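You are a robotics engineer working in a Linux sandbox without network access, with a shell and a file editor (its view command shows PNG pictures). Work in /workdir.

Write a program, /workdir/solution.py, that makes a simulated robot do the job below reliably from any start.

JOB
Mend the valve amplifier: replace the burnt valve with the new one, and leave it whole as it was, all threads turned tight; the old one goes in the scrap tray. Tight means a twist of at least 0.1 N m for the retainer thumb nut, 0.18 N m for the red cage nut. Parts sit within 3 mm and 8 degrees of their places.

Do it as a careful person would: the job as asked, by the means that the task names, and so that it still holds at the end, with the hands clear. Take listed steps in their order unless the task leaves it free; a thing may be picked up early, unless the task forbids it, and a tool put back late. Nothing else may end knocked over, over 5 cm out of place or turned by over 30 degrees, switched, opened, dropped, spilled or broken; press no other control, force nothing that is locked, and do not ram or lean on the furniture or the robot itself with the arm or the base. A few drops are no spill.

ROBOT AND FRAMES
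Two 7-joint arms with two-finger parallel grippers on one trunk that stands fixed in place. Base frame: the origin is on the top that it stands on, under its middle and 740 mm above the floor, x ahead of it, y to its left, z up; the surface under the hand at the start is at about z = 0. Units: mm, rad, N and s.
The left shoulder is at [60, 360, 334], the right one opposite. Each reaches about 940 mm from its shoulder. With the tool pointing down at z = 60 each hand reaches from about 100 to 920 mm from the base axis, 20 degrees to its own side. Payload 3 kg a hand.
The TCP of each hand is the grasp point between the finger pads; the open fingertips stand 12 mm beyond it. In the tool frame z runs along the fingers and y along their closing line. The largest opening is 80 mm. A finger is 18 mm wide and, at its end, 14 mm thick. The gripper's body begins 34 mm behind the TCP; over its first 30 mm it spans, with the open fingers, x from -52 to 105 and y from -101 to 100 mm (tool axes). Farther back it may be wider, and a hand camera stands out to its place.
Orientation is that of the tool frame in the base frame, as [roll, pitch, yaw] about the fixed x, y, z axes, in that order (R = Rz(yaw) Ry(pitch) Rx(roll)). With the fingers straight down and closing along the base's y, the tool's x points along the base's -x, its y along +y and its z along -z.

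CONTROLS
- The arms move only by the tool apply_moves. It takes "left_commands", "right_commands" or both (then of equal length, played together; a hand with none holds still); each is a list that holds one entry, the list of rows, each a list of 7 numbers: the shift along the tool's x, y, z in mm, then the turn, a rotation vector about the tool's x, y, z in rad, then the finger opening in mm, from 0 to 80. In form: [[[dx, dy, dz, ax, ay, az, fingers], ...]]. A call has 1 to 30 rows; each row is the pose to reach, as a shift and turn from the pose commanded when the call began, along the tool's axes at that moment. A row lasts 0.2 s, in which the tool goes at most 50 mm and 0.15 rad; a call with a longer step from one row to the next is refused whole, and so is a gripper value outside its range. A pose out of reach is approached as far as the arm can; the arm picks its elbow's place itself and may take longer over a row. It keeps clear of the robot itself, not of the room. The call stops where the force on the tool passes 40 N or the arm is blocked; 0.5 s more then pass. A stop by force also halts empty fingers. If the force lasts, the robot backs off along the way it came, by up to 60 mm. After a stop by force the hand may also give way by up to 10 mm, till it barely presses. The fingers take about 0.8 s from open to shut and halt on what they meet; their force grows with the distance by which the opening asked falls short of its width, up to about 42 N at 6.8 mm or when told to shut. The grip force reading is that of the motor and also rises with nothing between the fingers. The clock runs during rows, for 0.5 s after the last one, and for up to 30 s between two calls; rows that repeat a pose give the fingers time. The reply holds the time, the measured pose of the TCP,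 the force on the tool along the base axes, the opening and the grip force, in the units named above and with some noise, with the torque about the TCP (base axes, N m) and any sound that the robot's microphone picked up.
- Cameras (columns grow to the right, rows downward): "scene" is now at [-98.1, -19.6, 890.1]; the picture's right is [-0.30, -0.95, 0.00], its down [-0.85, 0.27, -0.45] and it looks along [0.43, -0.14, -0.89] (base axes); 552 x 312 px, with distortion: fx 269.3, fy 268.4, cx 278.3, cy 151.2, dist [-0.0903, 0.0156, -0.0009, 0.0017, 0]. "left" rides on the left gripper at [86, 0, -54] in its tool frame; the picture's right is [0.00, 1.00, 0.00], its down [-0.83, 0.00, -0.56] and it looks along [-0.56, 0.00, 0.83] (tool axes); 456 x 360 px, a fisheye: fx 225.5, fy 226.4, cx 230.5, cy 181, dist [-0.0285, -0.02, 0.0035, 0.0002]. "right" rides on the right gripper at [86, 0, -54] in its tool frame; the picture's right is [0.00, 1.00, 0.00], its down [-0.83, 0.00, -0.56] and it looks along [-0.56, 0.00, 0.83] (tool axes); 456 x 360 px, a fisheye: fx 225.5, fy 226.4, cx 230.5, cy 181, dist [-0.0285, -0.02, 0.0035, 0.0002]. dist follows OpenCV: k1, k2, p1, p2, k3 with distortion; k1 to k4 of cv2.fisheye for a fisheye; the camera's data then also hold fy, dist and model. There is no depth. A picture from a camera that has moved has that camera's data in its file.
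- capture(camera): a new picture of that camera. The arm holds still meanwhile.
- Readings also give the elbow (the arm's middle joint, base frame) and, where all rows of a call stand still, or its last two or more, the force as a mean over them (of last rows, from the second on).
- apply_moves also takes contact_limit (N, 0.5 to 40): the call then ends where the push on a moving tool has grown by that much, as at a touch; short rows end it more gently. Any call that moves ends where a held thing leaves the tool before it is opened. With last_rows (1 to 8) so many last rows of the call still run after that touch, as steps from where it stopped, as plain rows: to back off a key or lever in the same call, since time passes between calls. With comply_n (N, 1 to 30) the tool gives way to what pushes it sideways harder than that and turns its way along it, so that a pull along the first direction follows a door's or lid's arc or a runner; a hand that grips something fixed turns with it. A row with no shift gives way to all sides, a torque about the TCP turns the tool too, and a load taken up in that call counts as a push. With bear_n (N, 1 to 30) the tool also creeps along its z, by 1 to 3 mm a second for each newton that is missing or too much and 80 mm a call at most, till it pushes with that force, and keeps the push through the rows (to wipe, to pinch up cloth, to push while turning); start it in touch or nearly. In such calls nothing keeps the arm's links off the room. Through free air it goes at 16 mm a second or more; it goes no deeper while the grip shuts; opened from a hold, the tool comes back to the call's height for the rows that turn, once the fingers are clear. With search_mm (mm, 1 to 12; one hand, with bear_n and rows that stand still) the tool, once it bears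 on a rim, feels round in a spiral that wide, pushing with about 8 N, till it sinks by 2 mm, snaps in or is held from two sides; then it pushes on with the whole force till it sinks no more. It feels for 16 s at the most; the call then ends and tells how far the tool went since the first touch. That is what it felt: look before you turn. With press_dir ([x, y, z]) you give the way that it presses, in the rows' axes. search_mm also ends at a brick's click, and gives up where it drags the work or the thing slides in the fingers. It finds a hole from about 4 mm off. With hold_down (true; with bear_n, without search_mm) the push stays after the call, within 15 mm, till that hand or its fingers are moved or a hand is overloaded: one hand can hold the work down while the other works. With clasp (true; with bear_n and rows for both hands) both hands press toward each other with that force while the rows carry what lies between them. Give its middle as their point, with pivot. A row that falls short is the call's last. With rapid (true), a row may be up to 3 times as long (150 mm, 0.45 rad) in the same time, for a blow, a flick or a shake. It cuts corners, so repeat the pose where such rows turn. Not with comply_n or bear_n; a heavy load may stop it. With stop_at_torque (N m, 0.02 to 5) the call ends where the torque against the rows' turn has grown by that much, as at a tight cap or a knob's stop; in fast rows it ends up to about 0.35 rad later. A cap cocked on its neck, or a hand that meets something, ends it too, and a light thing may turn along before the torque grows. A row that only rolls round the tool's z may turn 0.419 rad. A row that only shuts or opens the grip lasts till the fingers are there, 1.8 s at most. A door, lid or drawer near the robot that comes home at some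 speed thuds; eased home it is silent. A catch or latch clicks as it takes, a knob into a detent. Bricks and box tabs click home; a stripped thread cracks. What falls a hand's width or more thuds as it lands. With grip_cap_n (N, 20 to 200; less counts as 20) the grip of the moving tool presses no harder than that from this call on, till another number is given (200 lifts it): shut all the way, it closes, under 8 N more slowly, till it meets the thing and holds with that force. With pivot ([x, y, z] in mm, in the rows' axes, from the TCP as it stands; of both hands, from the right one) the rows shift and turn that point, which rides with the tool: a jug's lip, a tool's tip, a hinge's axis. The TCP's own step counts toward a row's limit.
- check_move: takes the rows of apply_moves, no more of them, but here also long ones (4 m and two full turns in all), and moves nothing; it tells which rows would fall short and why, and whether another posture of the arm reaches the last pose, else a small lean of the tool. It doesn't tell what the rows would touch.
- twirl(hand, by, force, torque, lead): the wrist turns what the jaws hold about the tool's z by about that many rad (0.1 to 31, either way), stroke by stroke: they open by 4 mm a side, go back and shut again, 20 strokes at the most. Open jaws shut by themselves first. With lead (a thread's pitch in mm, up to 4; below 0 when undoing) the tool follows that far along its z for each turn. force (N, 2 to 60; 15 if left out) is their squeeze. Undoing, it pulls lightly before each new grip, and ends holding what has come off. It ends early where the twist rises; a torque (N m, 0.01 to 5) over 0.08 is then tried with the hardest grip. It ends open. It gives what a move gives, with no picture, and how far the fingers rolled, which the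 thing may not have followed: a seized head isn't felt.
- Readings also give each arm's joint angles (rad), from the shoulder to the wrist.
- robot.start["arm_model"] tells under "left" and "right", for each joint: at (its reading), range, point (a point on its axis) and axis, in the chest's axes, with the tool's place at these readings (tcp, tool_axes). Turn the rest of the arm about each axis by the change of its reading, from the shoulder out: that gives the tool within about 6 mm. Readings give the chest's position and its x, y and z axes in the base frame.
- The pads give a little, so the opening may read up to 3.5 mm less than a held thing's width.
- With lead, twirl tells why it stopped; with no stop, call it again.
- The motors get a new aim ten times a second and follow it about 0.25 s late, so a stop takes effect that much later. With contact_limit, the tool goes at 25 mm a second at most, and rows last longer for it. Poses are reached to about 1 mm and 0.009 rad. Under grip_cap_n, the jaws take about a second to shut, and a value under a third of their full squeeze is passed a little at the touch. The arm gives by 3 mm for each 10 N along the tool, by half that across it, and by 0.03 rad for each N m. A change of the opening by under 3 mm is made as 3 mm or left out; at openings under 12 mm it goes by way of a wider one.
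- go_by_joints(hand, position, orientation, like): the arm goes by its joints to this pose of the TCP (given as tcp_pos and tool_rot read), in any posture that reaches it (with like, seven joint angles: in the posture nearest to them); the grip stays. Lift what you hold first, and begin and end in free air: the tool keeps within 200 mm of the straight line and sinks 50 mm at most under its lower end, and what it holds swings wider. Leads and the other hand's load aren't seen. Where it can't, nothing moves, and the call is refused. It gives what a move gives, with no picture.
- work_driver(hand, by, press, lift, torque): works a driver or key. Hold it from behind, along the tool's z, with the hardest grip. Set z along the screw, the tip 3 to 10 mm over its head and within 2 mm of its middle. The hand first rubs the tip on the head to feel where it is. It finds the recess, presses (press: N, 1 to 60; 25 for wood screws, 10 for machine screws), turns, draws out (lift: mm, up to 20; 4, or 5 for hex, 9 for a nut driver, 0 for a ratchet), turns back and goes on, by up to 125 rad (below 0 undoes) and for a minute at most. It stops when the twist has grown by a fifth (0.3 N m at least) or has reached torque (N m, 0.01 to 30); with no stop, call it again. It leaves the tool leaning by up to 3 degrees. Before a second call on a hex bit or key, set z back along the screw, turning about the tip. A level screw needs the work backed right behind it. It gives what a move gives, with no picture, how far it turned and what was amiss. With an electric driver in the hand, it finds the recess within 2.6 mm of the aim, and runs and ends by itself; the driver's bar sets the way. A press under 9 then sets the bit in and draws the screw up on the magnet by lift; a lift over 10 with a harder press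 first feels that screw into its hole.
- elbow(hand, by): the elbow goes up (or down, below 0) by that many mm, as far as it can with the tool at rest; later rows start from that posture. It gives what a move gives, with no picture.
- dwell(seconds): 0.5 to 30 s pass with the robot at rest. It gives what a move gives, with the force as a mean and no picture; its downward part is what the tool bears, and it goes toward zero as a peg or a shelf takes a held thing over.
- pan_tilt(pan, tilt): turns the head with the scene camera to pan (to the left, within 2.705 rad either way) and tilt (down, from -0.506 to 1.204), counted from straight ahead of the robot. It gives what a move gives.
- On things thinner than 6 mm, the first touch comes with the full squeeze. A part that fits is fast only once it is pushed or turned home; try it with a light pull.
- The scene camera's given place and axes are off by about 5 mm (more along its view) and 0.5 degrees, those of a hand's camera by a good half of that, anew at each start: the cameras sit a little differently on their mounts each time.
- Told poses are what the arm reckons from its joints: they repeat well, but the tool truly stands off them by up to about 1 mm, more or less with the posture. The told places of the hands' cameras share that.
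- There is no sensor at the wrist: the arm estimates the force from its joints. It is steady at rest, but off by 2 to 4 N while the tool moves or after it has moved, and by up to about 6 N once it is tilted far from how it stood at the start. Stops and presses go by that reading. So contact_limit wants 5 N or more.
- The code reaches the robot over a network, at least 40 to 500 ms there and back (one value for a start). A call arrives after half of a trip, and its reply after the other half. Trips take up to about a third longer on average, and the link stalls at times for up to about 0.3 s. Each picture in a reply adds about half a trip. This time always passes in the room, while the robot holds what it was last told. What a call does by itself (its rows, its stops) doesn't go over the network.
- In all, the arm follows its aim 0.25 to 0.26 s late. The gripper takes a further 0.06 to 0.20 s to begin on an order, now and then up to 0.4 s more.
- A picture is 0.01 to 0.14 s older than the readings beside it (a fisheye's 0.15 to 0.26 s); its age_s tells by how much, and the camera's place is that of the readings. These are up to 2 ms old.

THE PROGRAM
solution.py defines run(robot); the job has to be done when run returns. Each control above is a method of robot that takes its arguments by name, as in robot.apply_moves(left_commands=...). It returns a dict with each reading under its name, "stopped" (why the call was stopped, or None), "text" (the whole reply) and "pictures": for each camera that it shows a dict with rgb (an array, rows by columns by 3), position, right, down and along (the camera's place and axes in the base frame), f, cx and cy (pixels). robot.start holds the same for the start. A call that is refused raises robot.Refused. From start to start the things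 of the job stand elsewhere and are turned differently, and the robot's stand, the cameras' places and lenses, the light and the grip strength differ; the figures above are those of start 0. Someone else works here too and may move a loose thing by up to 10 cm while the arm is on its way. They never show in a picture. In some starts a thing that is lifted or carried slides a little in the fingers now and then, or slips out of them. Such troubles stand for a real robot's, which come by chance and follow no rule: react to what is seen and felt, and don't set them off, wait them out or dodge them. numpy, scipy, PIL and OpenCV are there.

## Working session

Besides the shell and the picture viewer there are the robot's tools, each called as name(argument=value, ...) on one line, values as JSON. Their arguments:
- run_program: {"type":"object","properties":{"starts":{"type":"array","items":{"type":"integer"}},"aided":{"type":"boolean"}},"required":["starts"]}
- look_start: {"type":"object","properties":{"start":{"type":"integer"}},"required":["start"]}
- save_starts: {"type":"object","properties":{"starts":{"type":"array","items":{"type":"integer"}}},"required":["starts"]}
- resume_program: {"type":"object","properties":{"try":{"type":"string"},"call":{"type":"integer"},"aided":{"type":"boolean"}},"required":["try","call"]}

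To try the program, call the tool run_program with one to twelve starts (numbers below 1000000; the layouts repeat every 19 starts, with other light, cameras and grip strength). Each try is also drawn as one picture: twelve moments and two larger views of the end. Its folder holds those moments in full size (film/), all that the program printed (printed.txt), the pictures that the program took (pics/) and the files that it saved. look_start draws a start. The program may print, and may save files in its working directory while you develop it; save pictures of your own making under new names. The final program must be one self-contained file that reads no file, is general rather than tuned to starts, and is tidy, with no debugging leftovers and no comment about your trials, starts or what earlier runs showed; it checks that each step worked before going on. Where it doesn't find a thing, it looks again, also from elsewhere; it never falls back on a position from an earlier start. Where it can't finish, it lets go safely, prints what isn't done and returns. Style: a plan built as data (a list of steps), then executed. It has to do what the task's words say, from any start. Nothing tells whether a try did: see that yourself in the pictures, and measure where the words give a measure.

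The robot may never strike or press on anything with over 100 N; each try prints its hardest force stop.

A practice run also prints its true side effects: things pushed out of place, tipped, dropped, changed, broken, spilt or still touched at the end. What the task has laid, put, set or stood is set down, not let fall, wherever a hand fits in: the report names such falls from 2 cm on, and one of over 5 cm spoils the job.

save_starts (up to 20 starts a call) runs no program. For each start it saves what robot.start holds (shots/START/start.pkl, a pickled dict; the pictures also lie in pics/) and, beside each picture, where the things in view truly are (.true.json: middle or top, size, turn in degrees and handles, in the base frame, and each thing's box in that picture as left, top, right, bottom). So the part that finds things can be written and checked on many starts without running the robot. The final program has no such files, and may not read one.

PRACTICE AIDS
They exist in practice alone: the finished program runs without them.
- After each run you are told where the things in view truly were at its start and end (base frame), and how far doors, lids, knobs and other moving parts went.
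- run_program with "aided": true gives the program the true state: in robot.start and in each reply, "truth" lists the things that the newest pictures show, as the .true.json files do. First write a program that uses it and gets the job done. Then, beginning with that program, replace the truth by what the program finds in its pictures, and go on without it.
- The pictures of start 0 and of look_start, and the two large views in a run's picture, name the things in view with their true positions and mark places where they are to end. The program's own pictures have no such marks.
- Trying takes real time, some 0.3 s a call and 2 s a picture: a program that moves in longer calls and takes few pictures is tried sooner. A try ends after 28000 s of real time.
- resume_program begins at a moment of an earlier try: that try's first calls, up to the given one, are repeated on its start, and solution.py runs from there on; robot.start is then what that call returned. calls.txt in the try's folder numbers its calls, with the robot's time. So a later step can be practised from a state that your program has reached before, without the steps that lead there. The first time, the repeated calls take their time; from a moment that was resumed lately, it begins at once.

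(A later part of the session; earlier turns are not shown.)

View /workdir/runs/042_start136/film.png

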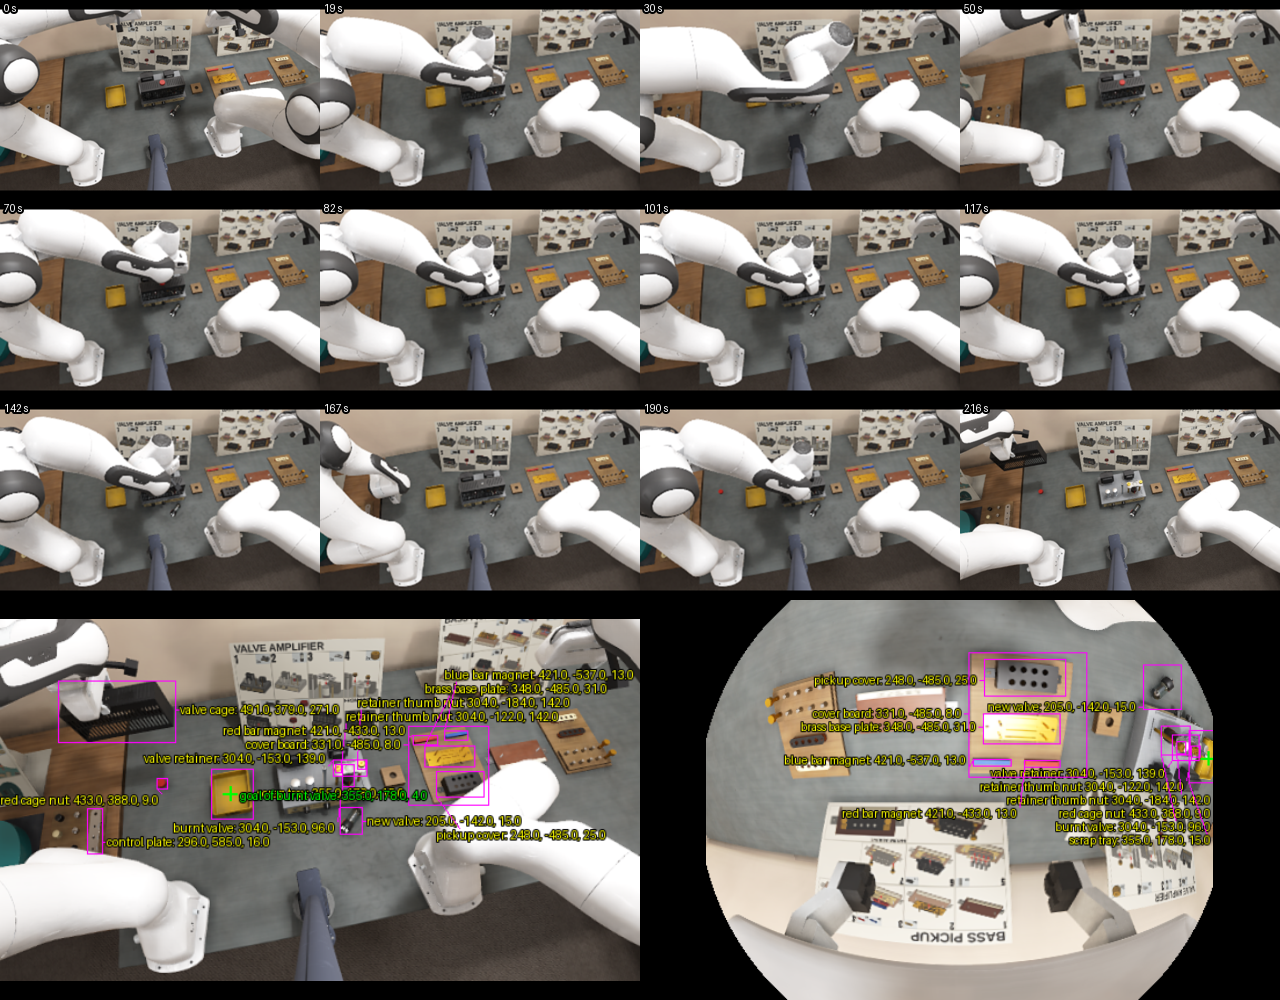

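View /workdir/runs/042_start132/film.png

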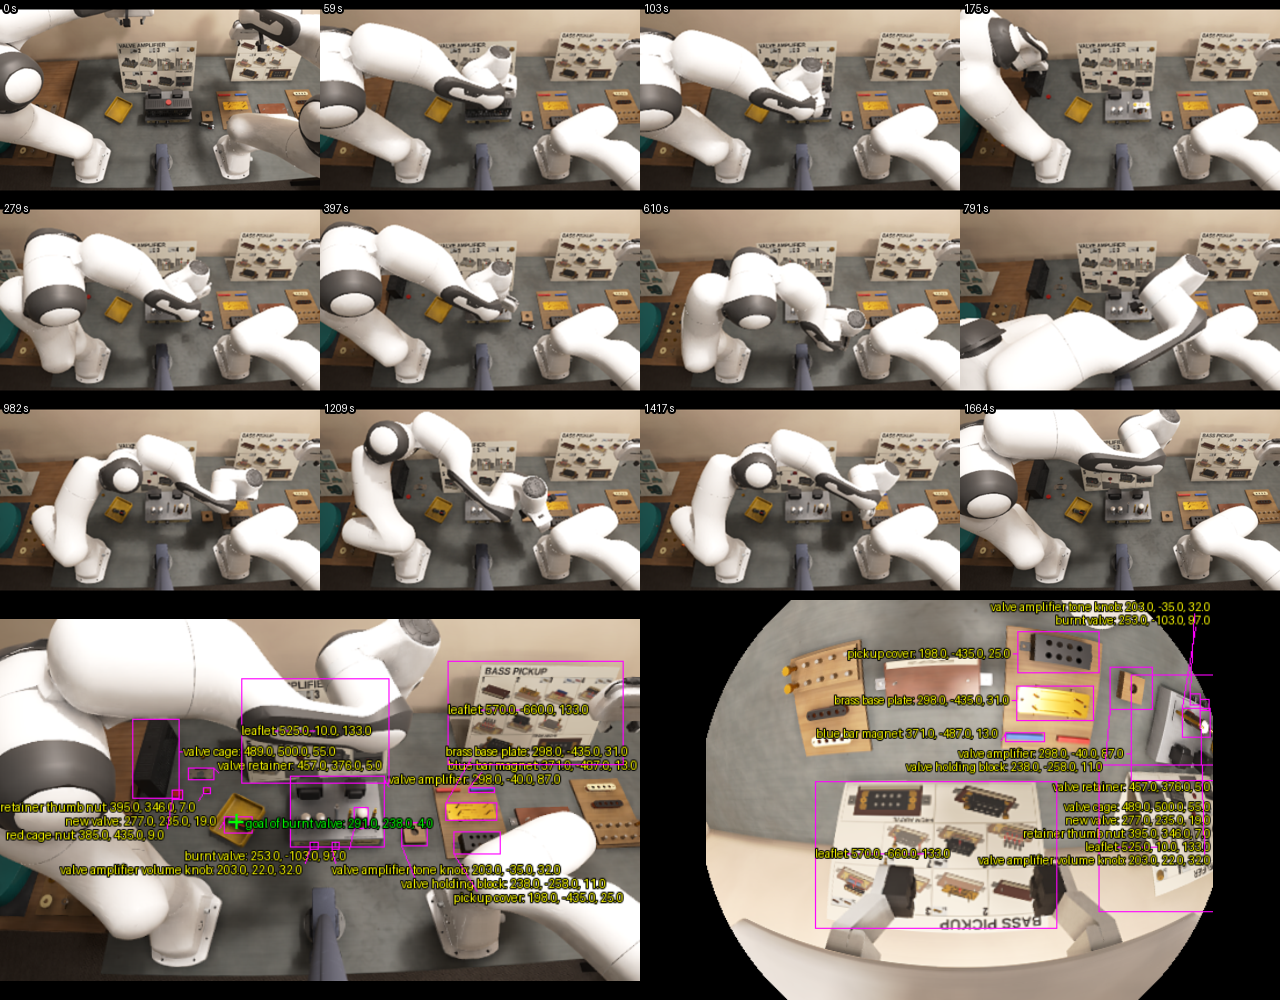

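View /workdir/runs/042_start141/film.png

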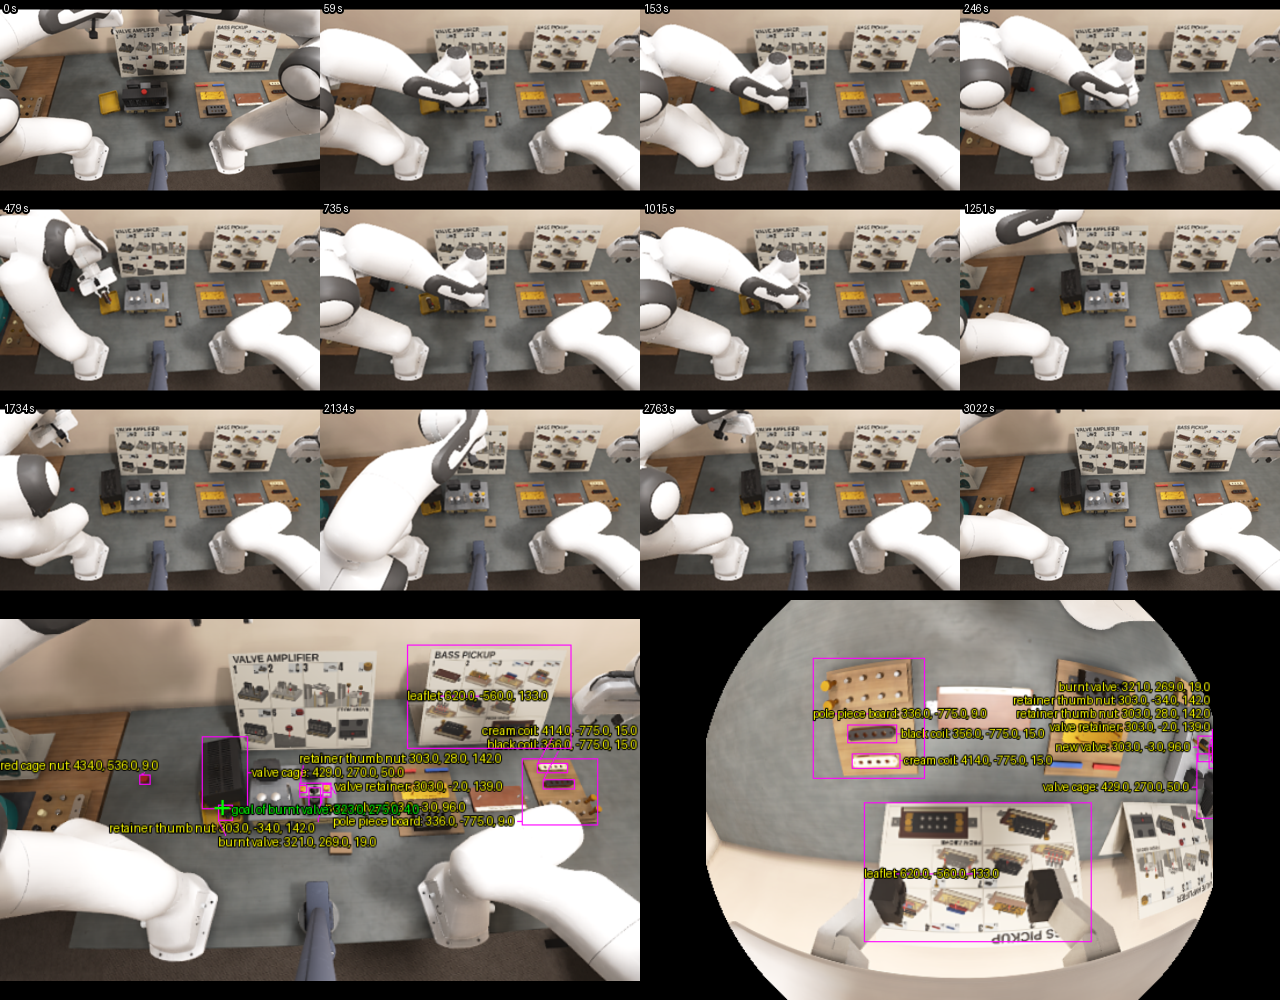

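```bash
cd /workdir; wc -l src/*; cat src/f_job.py
```

```text
  306 src/a_core.py
  200 src/b_vis.py
   62 src/c_room.py
  447 src/d_things.py
  317 src/e_bench.py
  630 src/f_job.py
 1962 total


# ---------------------------------------------------------------- the work

class Job(Bench):
    """The steps. Each one can be begun again after a mishap, from the state that things are then in."""

    SOCKET_YAW = rad(-52)           # the hand's yaw at the socket, between the studs and clear of the post
    MEETING = vec(450, 0, 400)      # the tips of a valve's pins while it changes hands
    UPRIGHT = np.array([UP, (-1, 0, 0), (0, -1, 0)]).T
    HOLDER_AXES = np.array([-UP, (-1, 0, 0), (0, 1, 0)]).T
    HOLDER_JOINTS = [0.63, -0.26, -0.14, 2.61, 1.92, 1.2, -2.43]
    GIVER_JOINTS = {1: [0.24, -0.44, -0.05, 2.7, 1.68, 1.4, 0.86], -1: [0.31, -0.44, -0.12, 2.7, 1.67, 1.38, -2.28]}
    ABOVE_MEETING = (MEETING + vec(0, 150, 130), pointing_down(math.pi), [0.5, -0.3, 0, 2.0, 0, 1.45, -2.6])

    # ---- taking and setting down

    def close_on(self, thing, position, width, squeeze=HARDEST, slack=2.5, deeper=0.0):
        """From a pose just short of a thing, go in carefully and grip it.
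        The hand may end short of the place by the slack, and goes deeper down if the ground allows."""
        hand = self.left
        hand.settle(hand.aim, hand.aim_axes)
        if hand.feel(position, step=3.5) and np.linalg.norm(hand.pos - position) > 2.5:
            hand.go(position, step=2.5, contact_limit=6)
            if np.linalg.norm(hand.pos - position) > slack:
                raise Trouble(f"the fingers meet something on their way to the {thing.name}")
        if deeper and hand.feel(position - UP * deeper, limit=6):
            hand.go(hand.pos + UP * 1.5)
        if not hand.grip(width, squeeze):
            raise Trouble(f"the {thing.name} is not between the fingers")

    def lift(self, thing, height):
        self.load = thing
        self.left.go(self.left.aim + UP * height, step=5)

    def release(self, gap, retreat):
        self.left.resync()
        self.left.fingers(gap)
        self.load = None
        self.left.back_off(retreat, step=12)

    def reach_test(self, frame, stretch=0.0):
        """A test whether the wrist and the arm allow a grip. It asks the robot once for grips that are alike."""
        known = {}

        def test(grip):
            position, axes = grip.pose(*frame)
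            kind = grip.side, grip.pitch, grip.lean, grip.spin, grip.width
            if kind not in known:
                known[kind] = (self.left.can_turn_to(swing_and_yaw(axes)[1], position, stretch)
                               and all(self.way_to(position - back * axes[:, 2], axes) for back in (0, 36)))
            return known[kind]

        return test

    def approach(self, frame, grip):
        """Go to the pose just short of a grip. Returns the grip's place."""
        position, axes = grip.pose(*frame)
        self.left.opening = grip.gap
        self.move(position - (36 - grip.short) * axes[:, 2], axes)
        return position

    def roomy_yaws(self, part):
        """The hand's yaws that leave it room at a standing part, the handiest first."""
        (top, yaw), obstacles = part.lying, self.obstacles(but=part)
        position = top - UP * part.top
        room = {way: min(10, clearance(position, pointing_down(way), part.gap, obstacles))
                for way in part.hand_yaws(yaw)
                if self.left.can_turn_to(way, top) and self.roomy(position, pointing_down(way))}
        return sorted((way for way in room if room[way] > 3), key=lambda way: -room[way])

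    def parking_poses(self, part, height, tilt, lie):
        """Poses just over free places of the table at which the open hand has room. If it is known in which aspect
        the part will lie, and at which yaw from the hand's, first come those that leave room for the next grip."""
        obstacles, spots = self.obstacles(but=part), self.free_spots(part.parking, part.size, part)

        def suits(position, axes):
            return (self.left.can_turn_to(swing_and_yaw(axes)[1], position) and self.left.tilts_easily(position, axes)
                    and self.roomy(position, axes))

        def way_on(spot, yaw, least):
            frame = level(spot, lie[0].middle), lying_axes(yaw + lie[1])
            grips = [grip for grip in onward_grips(part, lie[0]) if suits(*replace(grip, short=36).pose(*frame))]
            return any(suits(*grip.pose(*frame)) for grip in fitting(grips, frame, 0, obstacles, least))

        for (least, onward), (spot, yaw) in itertools.product(((12, lie), (4, lie), (4, None)), spots):
            pose = level(spot, height), pointing_down(yaw, tilt)
            if suits(*pose) and clearance(*pose, part.gap, obstacles) > least:
                if not onward or way_on(spot, yaw, least):
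                    yield pose[0] + UP * 25, pose[1]

    def park(self, part, tilt=0.0, lie=None):
        """Set the part in the hand down on the table. If it hangs on end, the hand stays higher."""
        hand, leeway = self.left, 8 if part.astray else 0
        body = hand_points(part.gap)
        lowest = 1.3 + max(TIP, -(body[body[:, 2] < 0] @ pointing_down(0, tilt)[2]).min())
        height = max(part.standing, lowest)
        for _ in range(3):
            if not self.move_to_first(self.parking_poses(part, height, tilt, lie)):
                break
            spot = level(hand.aim, max(lowest, height - 1.5 - leeway))
            hand.feel(spot)
            if hand.pos[2] < height + 12:
                part.lying = level(spot, part.height), hand.yaw
                self.release(part.gap, part.top + 25 + 3 * leeway)
                return
            self.room[apart(self.table.points, spot) < 40] = 0
        raise Trouble(f"there is no free place for the {part.name}")

    def retrieve(self, part):
        """Find a part that has strayed. Unless it sits in its place or stands in the open, set it down anew."""
        seen = self.seek(part, self.round_about(part), self.GROUNDS)
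        yaw = part.lying[1]
        if isinstance(part, Cover):
            yaw += wrap(2 * (seen.yaw - yaw)) / 2
            if seen.ground > 2:     # only on the table does its height tell which way up it is
                seen.aspect = part.aspects[0]
        elif not seen.aspect.rightings and self.upside_down(part, seen.position):
            seen.aspect = replace(seen.aspect, rightings=NUT_RIGHTINGS)
        part.lying = level(seen.position, seen.ground + part.height), yaw
        if not seen.aspect.rightings:
            if apart(seen.position, self.at(0, part.seat)) < 4 and -4 < seen.ground + part.standing - part.seated < 10:
                part.lying, part.astray = None, False
                return
            if seen.ground < 2 and self.roomy_yaws(part) and self.glance_at(part, 8):
                part.astray = False
                return
        self.set_down_anew(part, seen)

    def set_down_anew(self, part, seen):
        """Take a stray part as it lies, tip it toward upright if the hand has room for that, and park it."""
        aspect, obstacles = seen.aspect, self.obstacles(but=part)
        frame = level(seen.position, seen.ground + aspect.middle), lying_axes(seen.yaw)
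        grips = (grip for kind in (onward_grips, plain_grips, raking_grips)
                 for grip in fitting(kind(part, aspect), frame, seen.ground, obstacles, 2.5)
                 if self.left.tilts_easily(*grip.pose(*frame)))
        grip = next(filter(self.reach_test(frame, rad(20)), grips), None)
        if not grip:
            raise Trouble(f"there is no room for the fingers at the {part.name}")
        self.close_on(part, self.approach(frame, grip), grip.width, slack=8, deeper=7 * (seen.ground > 2))
        self.lift(part, 30)
        if grip.tip == math.pi:
            self.turn_over(part)
            return self.park(part)
        turned = math.pi * (grip.side > 0) + grip.spin * (not grip.tip)
        if grip.tip:    # a nut that is upside down first comes to lie on its side
            aspect = part.aspects[0 if aspect.span else 1]
        self.park(part, grip.side * (grip.tip - grip.pitch), (aspect, turned))

    def turn_over(self, cover):
        """The right hand holds a cover by its free end and rolls it over, and the left one takes it anew."""
        position = self.MEETING + vec(0, 47, BASE_GRIP + 6)
        self.move(position, pointing_down(rad(-90)))
        self.bring_right()
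        self.hold_with_right(cover.size[1])
        self.left.fingers(cover.gap)
        self.left.back_off(40, step=12)
        self.right.go(self.right.aim, self.HOLDER_AXES @ turn(UP * 3.14))
        self.take_over(position, cover.size[1])
        self.rest_right()

    def locate(self, part):
        """Make sure where a part that is off the amplifier stands."""
        for _ in range(8):
            if not part.lying:
                return
            if part.astray:
                self.retrieve(part)
                continue
            found = self.glance_at(part, 15)
            part.lying = found[0] if found else part.lying
            if found and self.roomy_yaws(part):
                return
            part.astray = True
        raise Trouble(f"the {part.name} does not come to stand in the open")

    def take(self, part):
        """Pick a part up from the table, each time after a last look that it is still there.
        A nut is gripped twice, crosswise if there is room, which brings it to the very middle of the hand."""
        top, yaws = part.lying[0], self.roomy_yaws(part)
        alike = {yaw: round(abs(math.cos(yaw - yaws[0])), 1) for yaw in yaws}
        for yaw in yaws[:1] + [yaw for yaw in sorted(yaws, key=alike.get)[:1] if alike[yaw] < 0.6]:
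            if self.left.carried_width:
                self.release(part.gap, 30)
            self.left.opening = part.gap
            self.move(top + UP * 20, pointing_down(yaw))
            if not any(apart(seen, top) < 10 for seen, _ in self.sight(part, self.view(), 12, rad(4))):
                raise Trouble(f"the {part.name} is no longer where it stood")
            self.close_on(part, top - UP * part.top, part.size[1])
        self.lift(part, 25)

    def lower_onto(self, goal, axes, press):
        """Lower the load onto a post or into a socket, and feel for the way if it stops short."""
        hand = self.left
        self.move(level(goal, max(goal[2] + 22, self.floor()(goal, axes))), axes)
        hand.settle(level(goal, hand.aim[2]), axes)
        if not hand.feel(goal + UP * 20, step=5):
            hand.settle(goal + UP * 20, axes)
        hand.feel(goal - UP * 1.5)
        if hand.pos[2] > goal[2] + 2.5:
            hand.play([[0] * 7] * 3, bear_n=press, search_mm=4)

    def is_down(self, goal):
        """Whether the load has gone into its place. It may have slid down a little in the fingers."""
        felt_it_sink = "sank" in (self.left.reply["stopped"] or "")
        return self.left.pos[2] < goal[2] + (12.5 if felt_it_sink else 10)

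    # ---- changing hands

    def bring_right(self):
        self.right.fingers(52)
        self.right.swing_to(self.MEETING + vec(0, -60, BASE_GRIP), self.HOLDER_AXES, self.HOLDER_JOINTS)

    def hold_with_right(self, width):
        self.right.settle(self.MEETING + vec(0, -32, BASE_GRIP), self.HOLDER_AXES)
        self.right.feel(self.MEETING + vec(0, -4, BASE_GRIP), step=4)
        if not self.right.grip(width, 30):
            raise Trouble(f"the right hand misses the {self.load.name}")

    def take_over(self, position, width):
        """The left hand takes the load from the right one, which then draws back."""
        self.close_on(self.load, position, width)
        self.right.fingers(52)
        self.right.back_off(45, step=15)

    def rest_right(self):
        if self.right.pos[1] > -300:
            self.right.go(level(self.MEETING + vec(0, -130, 0), self.right.aim[2]))
            self.right.swing_to(*self.RIGHT_REST)

    # ---- cage and retainer

    def lift_off(self, name):
        cover = self.parts[name]
        if not cover.lying:
            self.left.opening = cover.gap
            self.move(self.at(0, cover.seat, 195), pointing_down(self.yaw - rad(90)))
            self.close_on(cover, self.at(0, cover.seat, cover.seated), cover.size[1])
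            self.lift(cover, 40)
            self.park(cover)
        self.locate(cover)
        if not cover.lying:
            raise Trouble(f"the {name} is back on the amplifier")

    def put_back(self, name):
        cover = self.parts[name]
        self.locate(cover)
        if cover.lying:
            goal, yaw = self.at(0, cover.seat, cover.seated), self.yaw - rad(90)
            self.take(cover)
            self.lower_onto(goal, pointing_down(yaw), 7)
            if not self.is_down(goal):
                raise Trouble(f"the {name} does not go down into its place")
            cover.lying = goal + UP * cover.top, yaw
            self.release(cover.gap, 50)
            cover.astray = not self.glance_at(cover, 3)
            if cover.astray:
                raise Trouble(f"the {name} is not seen in its place")
            cover.lying = None

    # ---- nuts

    def sweep(self, nut):
        low, high = self.left.yaw_range(self.at(0, nut.seat))
        return (max(low, self.yaw + nut.sweep[0]), min(high, self.yaw + nut.sweep[1])) if nut.sweep else (low, high)

    def grip_on_thread(self, nut, yaw, squeeze):
        top = self.centre_on(nut)
        self.left.opening = nut.gap
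        self.move(top + UP * 22, pointing_down(yaw))
        self.close_on(nut, level(top, max(nut.lowest, nut.on_thread)), nut.size[1], squeeze)

    def turn_nut(self, nut, start, end, squeeze):
        hand = self.left
        hand.wind_back(start, nut.gap, max(nut.lowest, nut.on_thread))
        if not hand.grip(nut.size[1], squeeze):
            raise Trouble(f"the {nut.name} is not between the fingers")
        hand.roll_to(end)
        nut.undone += end - start

    def comes_up(self):
        """Pull lightly on the nut in the fingers. If its thread holds it, ease off again."""
        hand = self.left
        start, goal = hand.aim, hand.pos + UP * 3.5
        hand.go(start + UP * 3.5)
        if hand.pos[2] > goal[2] - 1.3 and not hand.feel(start + UP * 12):
            return True
        hand.go(start)
        return False

    def undo(self, name):
        nut = self.parts[name]
        if not nut.lying:
            low, high = self.sweep(nut)
            self.grip_on_thread(nut, low, HARDEST)
            while not (nut.undone > 4.5 * TURN and self.comes_up()):
                if nut.undone > 10 * TURN:
                    nut.undone = 0.0
                    raise Trouble(f"the {name} does not come off")
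                self.turn_nut(nut, low, high, HARDEST)
            nut.undone = min(nut.undone, nut.THREAD)
            self.lift(nut, 10)
            self.park(nut)
        self.locate(nut)
        if not nut.lying:
            raise Trouble(f"the {name} is back on its thread")

    def start_thread(self, nut):
        hand, (_, high) = self.left, self.sweep(nut)
        self.take(nut)
        goal = self.at(0, nut.seat, nut.on_thread)
        self.lower_onto(goal, pointing_down(high), 6)
        taken = hand.pos[2] > goal[2] - 2.5 and apart(hand.pos, goal) < 5
        if taken:
            hand.go(hand.pos - UP * 1.5)
            hand.roll_to(high - rad(110))
            taken = not self.comes_up()
            nut.undone -= taken * rad(110)
        if not taken:
            nut.astray = True
            raise Trouble(f"the {nut.name} does not take its thread")
        nut.lying = None
        self.release(nut.gap, 25)

    def tighten(self, nut):
        """Turn a nut on by short strokes till the twist is well over the one asked for.
        If the fingers slip before that, a smaller margin has to do."""
        hand, slips = self.left, 0
        for _ in range(22):
            hand.wind_back(self.yaw - rad(45), nut.gap, max(nut.lowest, nut.on_thread))
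            tight, seated = hand.twirl(1.4, nut.tight * (1.4 if slips < 2 else 1.1), nut.pitch)
            nut.undone = max(0, nut.undone - 1.4)
            slips += seated
            if tight:
                return
        raise Trouble(f"the {nut.name} does not come tight")

    def do_up(self, name):
        nut = self.parts[name]
        self.locate(nut)
        if nut.lying:
            self.start_thread(nut)
        low, high = self.sweep(nut)
        self.grip_on_thread(nut, high, 20)
        while nut.undone > 0.85 * TURN:
            self.turn_nut(nut, high, max(low, high - nut.undone + 0.8 * TURN), 20)
        self.tighten(nut)
        nut.undone = 0.0
        self.left.back_off(30)

    # ---- valves

    def draw_out(self, valve, obstacles):
        """Pinch a hemmed-in valve high up and draw it along the table into the open."""
        hand, (pins, axes) = self.left, valve.frame()
        reached = functools.lru_cache(None)(lambda *shift: self.reach_test((pins + shift, axes)))
        for pinch, shift in drags(valve, obstacles):
            if reached(0, 0, 0)(pinch) and reached(*shift)(pinch):
                break
        else:
            raise Trouble(f"there is no room for the fingers at the {valve.name}")
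        position = self.approach(valve.frame(), pinch)
        hand.settle(hand.aim, hand.aim_axes)
        hand.feel(position)
        try:
            hand.fingers(pinch.bite * pinch.width - 3.5, grip_cap_n=20)
        except Trouble:     # the fingers rode up its round sides: they bear on it instead
            hand.feel(position)
        hand.feel(position + shift + UP, step=4, limit=12)
        valve.lying = valve.lying[0] + level(hand.pos - position, 0), valve.lying[1]
        self.release(pinch.gap, 30)

    def pick_up(self, valve):
        """Take a lying valve by its glass from the side, and change to a grip from its top."""
        for _ in range(4):
            obstacles = self.locate_valve(valve)
            grips = valve_grips(valve, obstacles, (55, 50, 60, 65), (0,), 2.5)
            grip = next(filter(self.reach_test(valve.frame()), grips), None)
            if grip:
                break
            self.draw_out(valve, obstacles)
        else:
            raise Trouble(f"the {valve.name} does not come into the open")
        self.close_on(valve, self.approach(valve.frame(), grip), GLASS, 30)
        self.side_grip = grip
        self.lift(valve, 30)
        self.move(self.MEETING + vec(0, 150, 60), pointing_down(rad(-90)))
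        square = SideGrip(grip.along, grip.side, 0, 0, grip.short).pose(self.MEETING + vec(0, 90, 0), self.UPRIGHT)
        self.left.swing_to(*square, self.GIVER_JOINTS[grip.side])
        self.bring_right()
        self.left.settle(*SideGrip(grip.along, grip.side, grip.pitch, 0, grip.short).pose(self.MEETING, self.UPRIGHT))
        self.hold_with_right(BASE)
        self.left.fingers(44)
        self.side_grip = None
        self.left.back_off(40, step=15)
        self.point_down()
        self.take_from_top(rad(-180))

    def point_down(self):
        """From a level pose at the meeting place, draw the left hand back and turn its fingers down."""
        self.left.go(level(self.MEETING + vec(0, 90, 0), self.left.aim[2]))
        self.left.swing_to(*self.ABOVE_MEETING)

    def take_from_top(self, yaw):
        position = self.MEETING + UP * TOP_GRIP
        self.left.opening = 42
        self.left.travel(position + UP * 34, pointing_down(yaw), position[2] + 50)
        self.take_over(position, GLASS)

    def change_grip(self, mark, wanted):
        """Take the valve anew, so that its mark, counted from the left hand's yaw, comes to the wanted heading."""
        hand, facing = self.left, rad(90)       # away from the right hand
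        hand.roll_to(wrap(facing - mark, np.mean(hand.yaw_range(self.MEETING))))
        self.hold_with_right(BASE)
        hand.fingers(42)
        hand.back_off(34, step=12)
        self.take_from_top(facing - wanted)

    def turn_mark(self):
        """Bring the mark into the camera's view, and from there to where it will face the amplifier's front."""
        hand, in_view = self.left, math.pi
        for _ in range(4):
            mark = find_mark(self.view(), hand.pos - UP * TOP_GRIP)
            mark = in_view + TURN / 3 if mark is None else mark - hand.yaw
            if abs(wrap(mark - in_view)) < rad(56):
                return self.change_grip(mark, math.pi - self.SOCKET_YAW)
            self.change_grip(mark, in_view)
        raise Trouble("the valve's mark is not found")

    def lay_down(self, valve, floor):
        """Lay a valve that is held from its top: slanted far over, pins first."""
        hand, slant, obstacles, poses = self.left, rad(54), self.obstacles(), []
        for yaw in np.radians(np.arange(-30, 121, 10)):
            position = (floor + (TOP_GRIP * math.sin(slant) - 38) * heading(yaw)
                        + (TOP_GRIP * math.cos(slant) + 7) * UP)
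            axes = pointing_down(yaw, slant)
            room = (min(30, clearance(position, axes, 44, obstacles[obstacles[:, 2] > 35]))
                    + 3 * min(3, clearance(position, axes, 44, obstacles)))
            poses.append((room - abs(yaw - rad(45)), yaw, position, axes))
        for _, yaw, position, axes in sorted(poses, key=lambda pose: -pose[0]):
            if self.way_to(position, axes):
                break
        else:
            raise Trouble(f"the arm cannot lay the {valve.name} down")
        self.move(position + UP * 45, axes)
        hand.feel(position - UP * 5, limit=6)
        if hand.pos[2] > position[2] + 14:
            raise Trouble(f"the {valve.name} meets something on its way down")
        valve.lying = level(floor, 15), yaw
        self.release(44, 35)

    def pull_out(self, valve, twist=0.0):
        self.left.opening = 42
        self.move(self.at(0, SOCKET, 175), pointing_down(self.yaw + self.SOCKET_YAW + twist))
        valve.fitted = not valve.lying      # one that fell over the socket is felt for here only once
        self.close_on(valve, self.at(0, SOCKET, SOCKET_GRIP), GLASS)
        valve.fitted = False
        self.lift(valve, 35)

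    def plug_in(self, valve, twist=0.0):
        hand, goal = self.left, self.at(0, SOCKET, SOCKET_GRIP)
        for more in (0, rad(9), rad(-9)):
            self.lower_onto(goal + UP * 4, pointing_down(self.yaw + self.SOCKET_YAW + twist + more), 10)
            if self.is_down(goal):
                hand.play([[0] * 7] * 8, bear_n=30)
                if "snap" in hand.reply["text"] or hand.pos[2] < goal[2] + 0.5:
                    valve.fitted, valve.lying = True, None
                    return self.release(42, 55)
            hand.go(goal + UP * 40, step=8)
        raise Trouble(f"the {valve.name} does not go into the socket")

    def skew_in_socket(self):
        """How far the mark of the valve in the socket is turned from the amplifier's front."""
        for back, swing in ((-5, 0), (-30, 0), (0, -25), (0, 25)):
            if self.move_to_first([(self.at(back, SOCKET, 190), pointing_down(self.yaw + rad(swing)))]):
                mark = find_mark(self.view(), self.at(0, SOCKET, SOCKET_GRIP - TOP_GRIP))
                if mark is not None:
                    return wrap(mark - self.yaw - math.pi)
        raise Trouble("the mark of the valve in the socket is not seen")

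    def scrap_burnt_valve(self):
        valve = self.burnt
        if valve.fitted:
            self.pull_out(valve)
        elif apart(valve.lying[0], self.tray) > 35:
            self.pick_up(valve)
            self.rest_right()
        if self.load:
            self.locate_tray()
            self.lay_down(valve, self.tray)
            self.locate_tray()
        self.locate_valve(valve)
        if apart(valve.lying[0], self.tray) > 35:
            raise Trouble("the burnt valve lies beside the tray")

    def fit_new_valve(self):
        valve = self.new
        if not valve.fitted:
            self.pick_up(valve)
            self.turn_mark()
            self.rest_right()
            self.plug_in(valve)
        for _ in range(3):
            skew = 0.0 if valve.lying else self.skew_in_socket()
            if abs(skew) < rad(5.5) and not valve.lying:
                return
            self.pull_out(valve, skew / 2)
            self.plug_in(valve, -skew / 2)
        raise Trouble("the new valve does not sit straight")

    # ---- mishaps

    def lay_flat(self, hand, valve, grip):
        """Lay a valve that is held from the side back where it lay."""
        position, axes = grip.pose(*valve.frame())
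        hand.travel(position + UP * 40, axes, 340)
        hand.feel(position - UP * 2)
        hand.fingers(grip.gap)
        hand.back_off(40)

    def note_fall(self, thing):
        """A thing has left the fingers: it is first looked for right below them."""
        fell = self.left.pos
        if isinstance(thing, Part):
            over_seat = apart(fell, self.at(0, thing.seat)) < 8
            thing.lying = level(fell, thing.seated + thing.top if over_seat else thing.height), self.left.yaw
            thing.astray = True
        else:
            thing.lying = level(fell, thing.height), self.left.yaw
            thing.fitted = apart(fell, self.at(0, SOCKET)) < 8 and fell[2] < SOCKET_GRIP + 25

    def untwist(self):
        """Raise the left hand and bring its arm back into the plain posture."""
        with contextlib.suppress(OutOfReach):
            self.left.go(level(self.left.aim, self.MEETING[2]))
        self.left.swing_to(*self.ABOVE_MEETING)

    def free_hands(self):
        """Set down what is held, or note where it fell, and draw back."""
        left, right, load = self.left, self.right, self.load
        if load and not (left.carried_width or right.carried_width):
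            self.note_fall(load)
        if not left.carried_width:
            left.fingers(min(80, left.read("grip_width") + 12))
            left.back_off(30, step=10)
        if not right.carried_width and right.pos[1] > -300:
            right.fingers(52)
            self.rest_right()
        if left.axes[2, 2] > -0.55 and left.pos[2] > 350:
            self.point_down()
        elif abs(left.read("joint angles")[4]) > 1.4:       # the wrist has turned over
            self.untwist()
        if isinstance(load, Part) and left.carried_width:
            self.park(load)
        elif left.carried_width and self.side_grip:
            self.lay_flat(left, load, self.side_grip)
        elif left.carried_width and load:
            self.lay_down(load, self.free_spots((150, 470, 0), (85, 32))[0][0])
        elif right.carried_width:
            left.travel(self.MEETING + vec(0, 200, 130), pointing_down(0), self.MEETING[2] + 130)
            right.swing_to(*self.RIGHT_REST)
            if isinstance(load, Valve):
                self.lay_flat(right, load, SideGrip(BASE_GRIP, -1, 0, 0, 4))
            else:
                right.feel(level(right.aim, 20), step=5)
                right.fingers(52)
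            right.travel(*self.RIGHT_REST[:2], 400)
        elif left.carried_width:
            self.release(left.read("grip_width") + 12, 30)
        self.load = self.side_grip = None

    def draw_back(self):
        self.left.go(level(self.left.aim, max(self.left.aim[2], 330)))

    def attempt(self, step, *names):
        """Do a step, and after a mishap do it again. Returns whether it was done."""
        for self.mishaps in range(7):
            try:
                if abs(self.left.read("joint angles")[2]) > 1.15:       # the upper arm has turned over
                    self.untwist()
                if self.mishaps and self.table:
                    self.realign()
                step(self, *names)
                return True
            except (Trouble, self.robot.Refused) as mishap:
                print(f"Mishap: {mishap}.")
            for _ in range(2):
                try:
                    self.free_hands()
                    break
                except (Trouble, self.robot.Refused) as mishap:
                    print(f"Mishap while freeing the hands: {mishap}.")
            else:
                break
        return False


PLAN = [
    ("find the amplifier", Job.find_amplifier),
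    ("find the scrap tray and room for the parts", Job.look_round),
    ("undo the red cage nut", Job.undo, "red cage nut"),
    ("lift off the cage", Job.lift_off, "cage"),
    ("find the thumb nuts", Job.square_up),
    ("undo the outer thumb nut", Job.undo, "outer thumb nut"),
    ("undo the inner thumb nut", Job.undo, "inner thumb nut"),
    ("lift off the retainer", Job.lift_off, "retainer"),
    ("lay the burnt valve in the scrap tray", Job.scrap_burnt_valve),
    ("find the socket", Job.realign),
    ("plug in the new valve", Job.fit_new_valve),
    ("find the studs", Job.realign),
    ("put the retainer back", Job.put_back, "retainer"),
    ("find the outer stud", Job.realign),
    ("tighten the outer thumb nut", Job.do_up, "outer thumb nut"),
    ("find the inner stud", Job.realign),
    ("tighten the inner thumb nut", Job.do_up, "inner thumb nut"),
    ("find the thumb nuts again", Job.square_up),
    ("put the cage back", Job.put_back, "cage"),
    ("tighten the red cage nut", Job.do_up, "red cage nut"),
    ("take the hands clear", Job.draw_back),
]


def run(robot):
    job = Job(robot)
    for number, (_, step, *names) in enumerate(PLAN):
        if not job.attempt(step, *names):
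            job.attempt(Job.draw_back)
            print("Not done: " + "; ".join(title for title, *_ in PLAN[number:-1]) + ".")
            return
    print("The amplifier is mended.")
```

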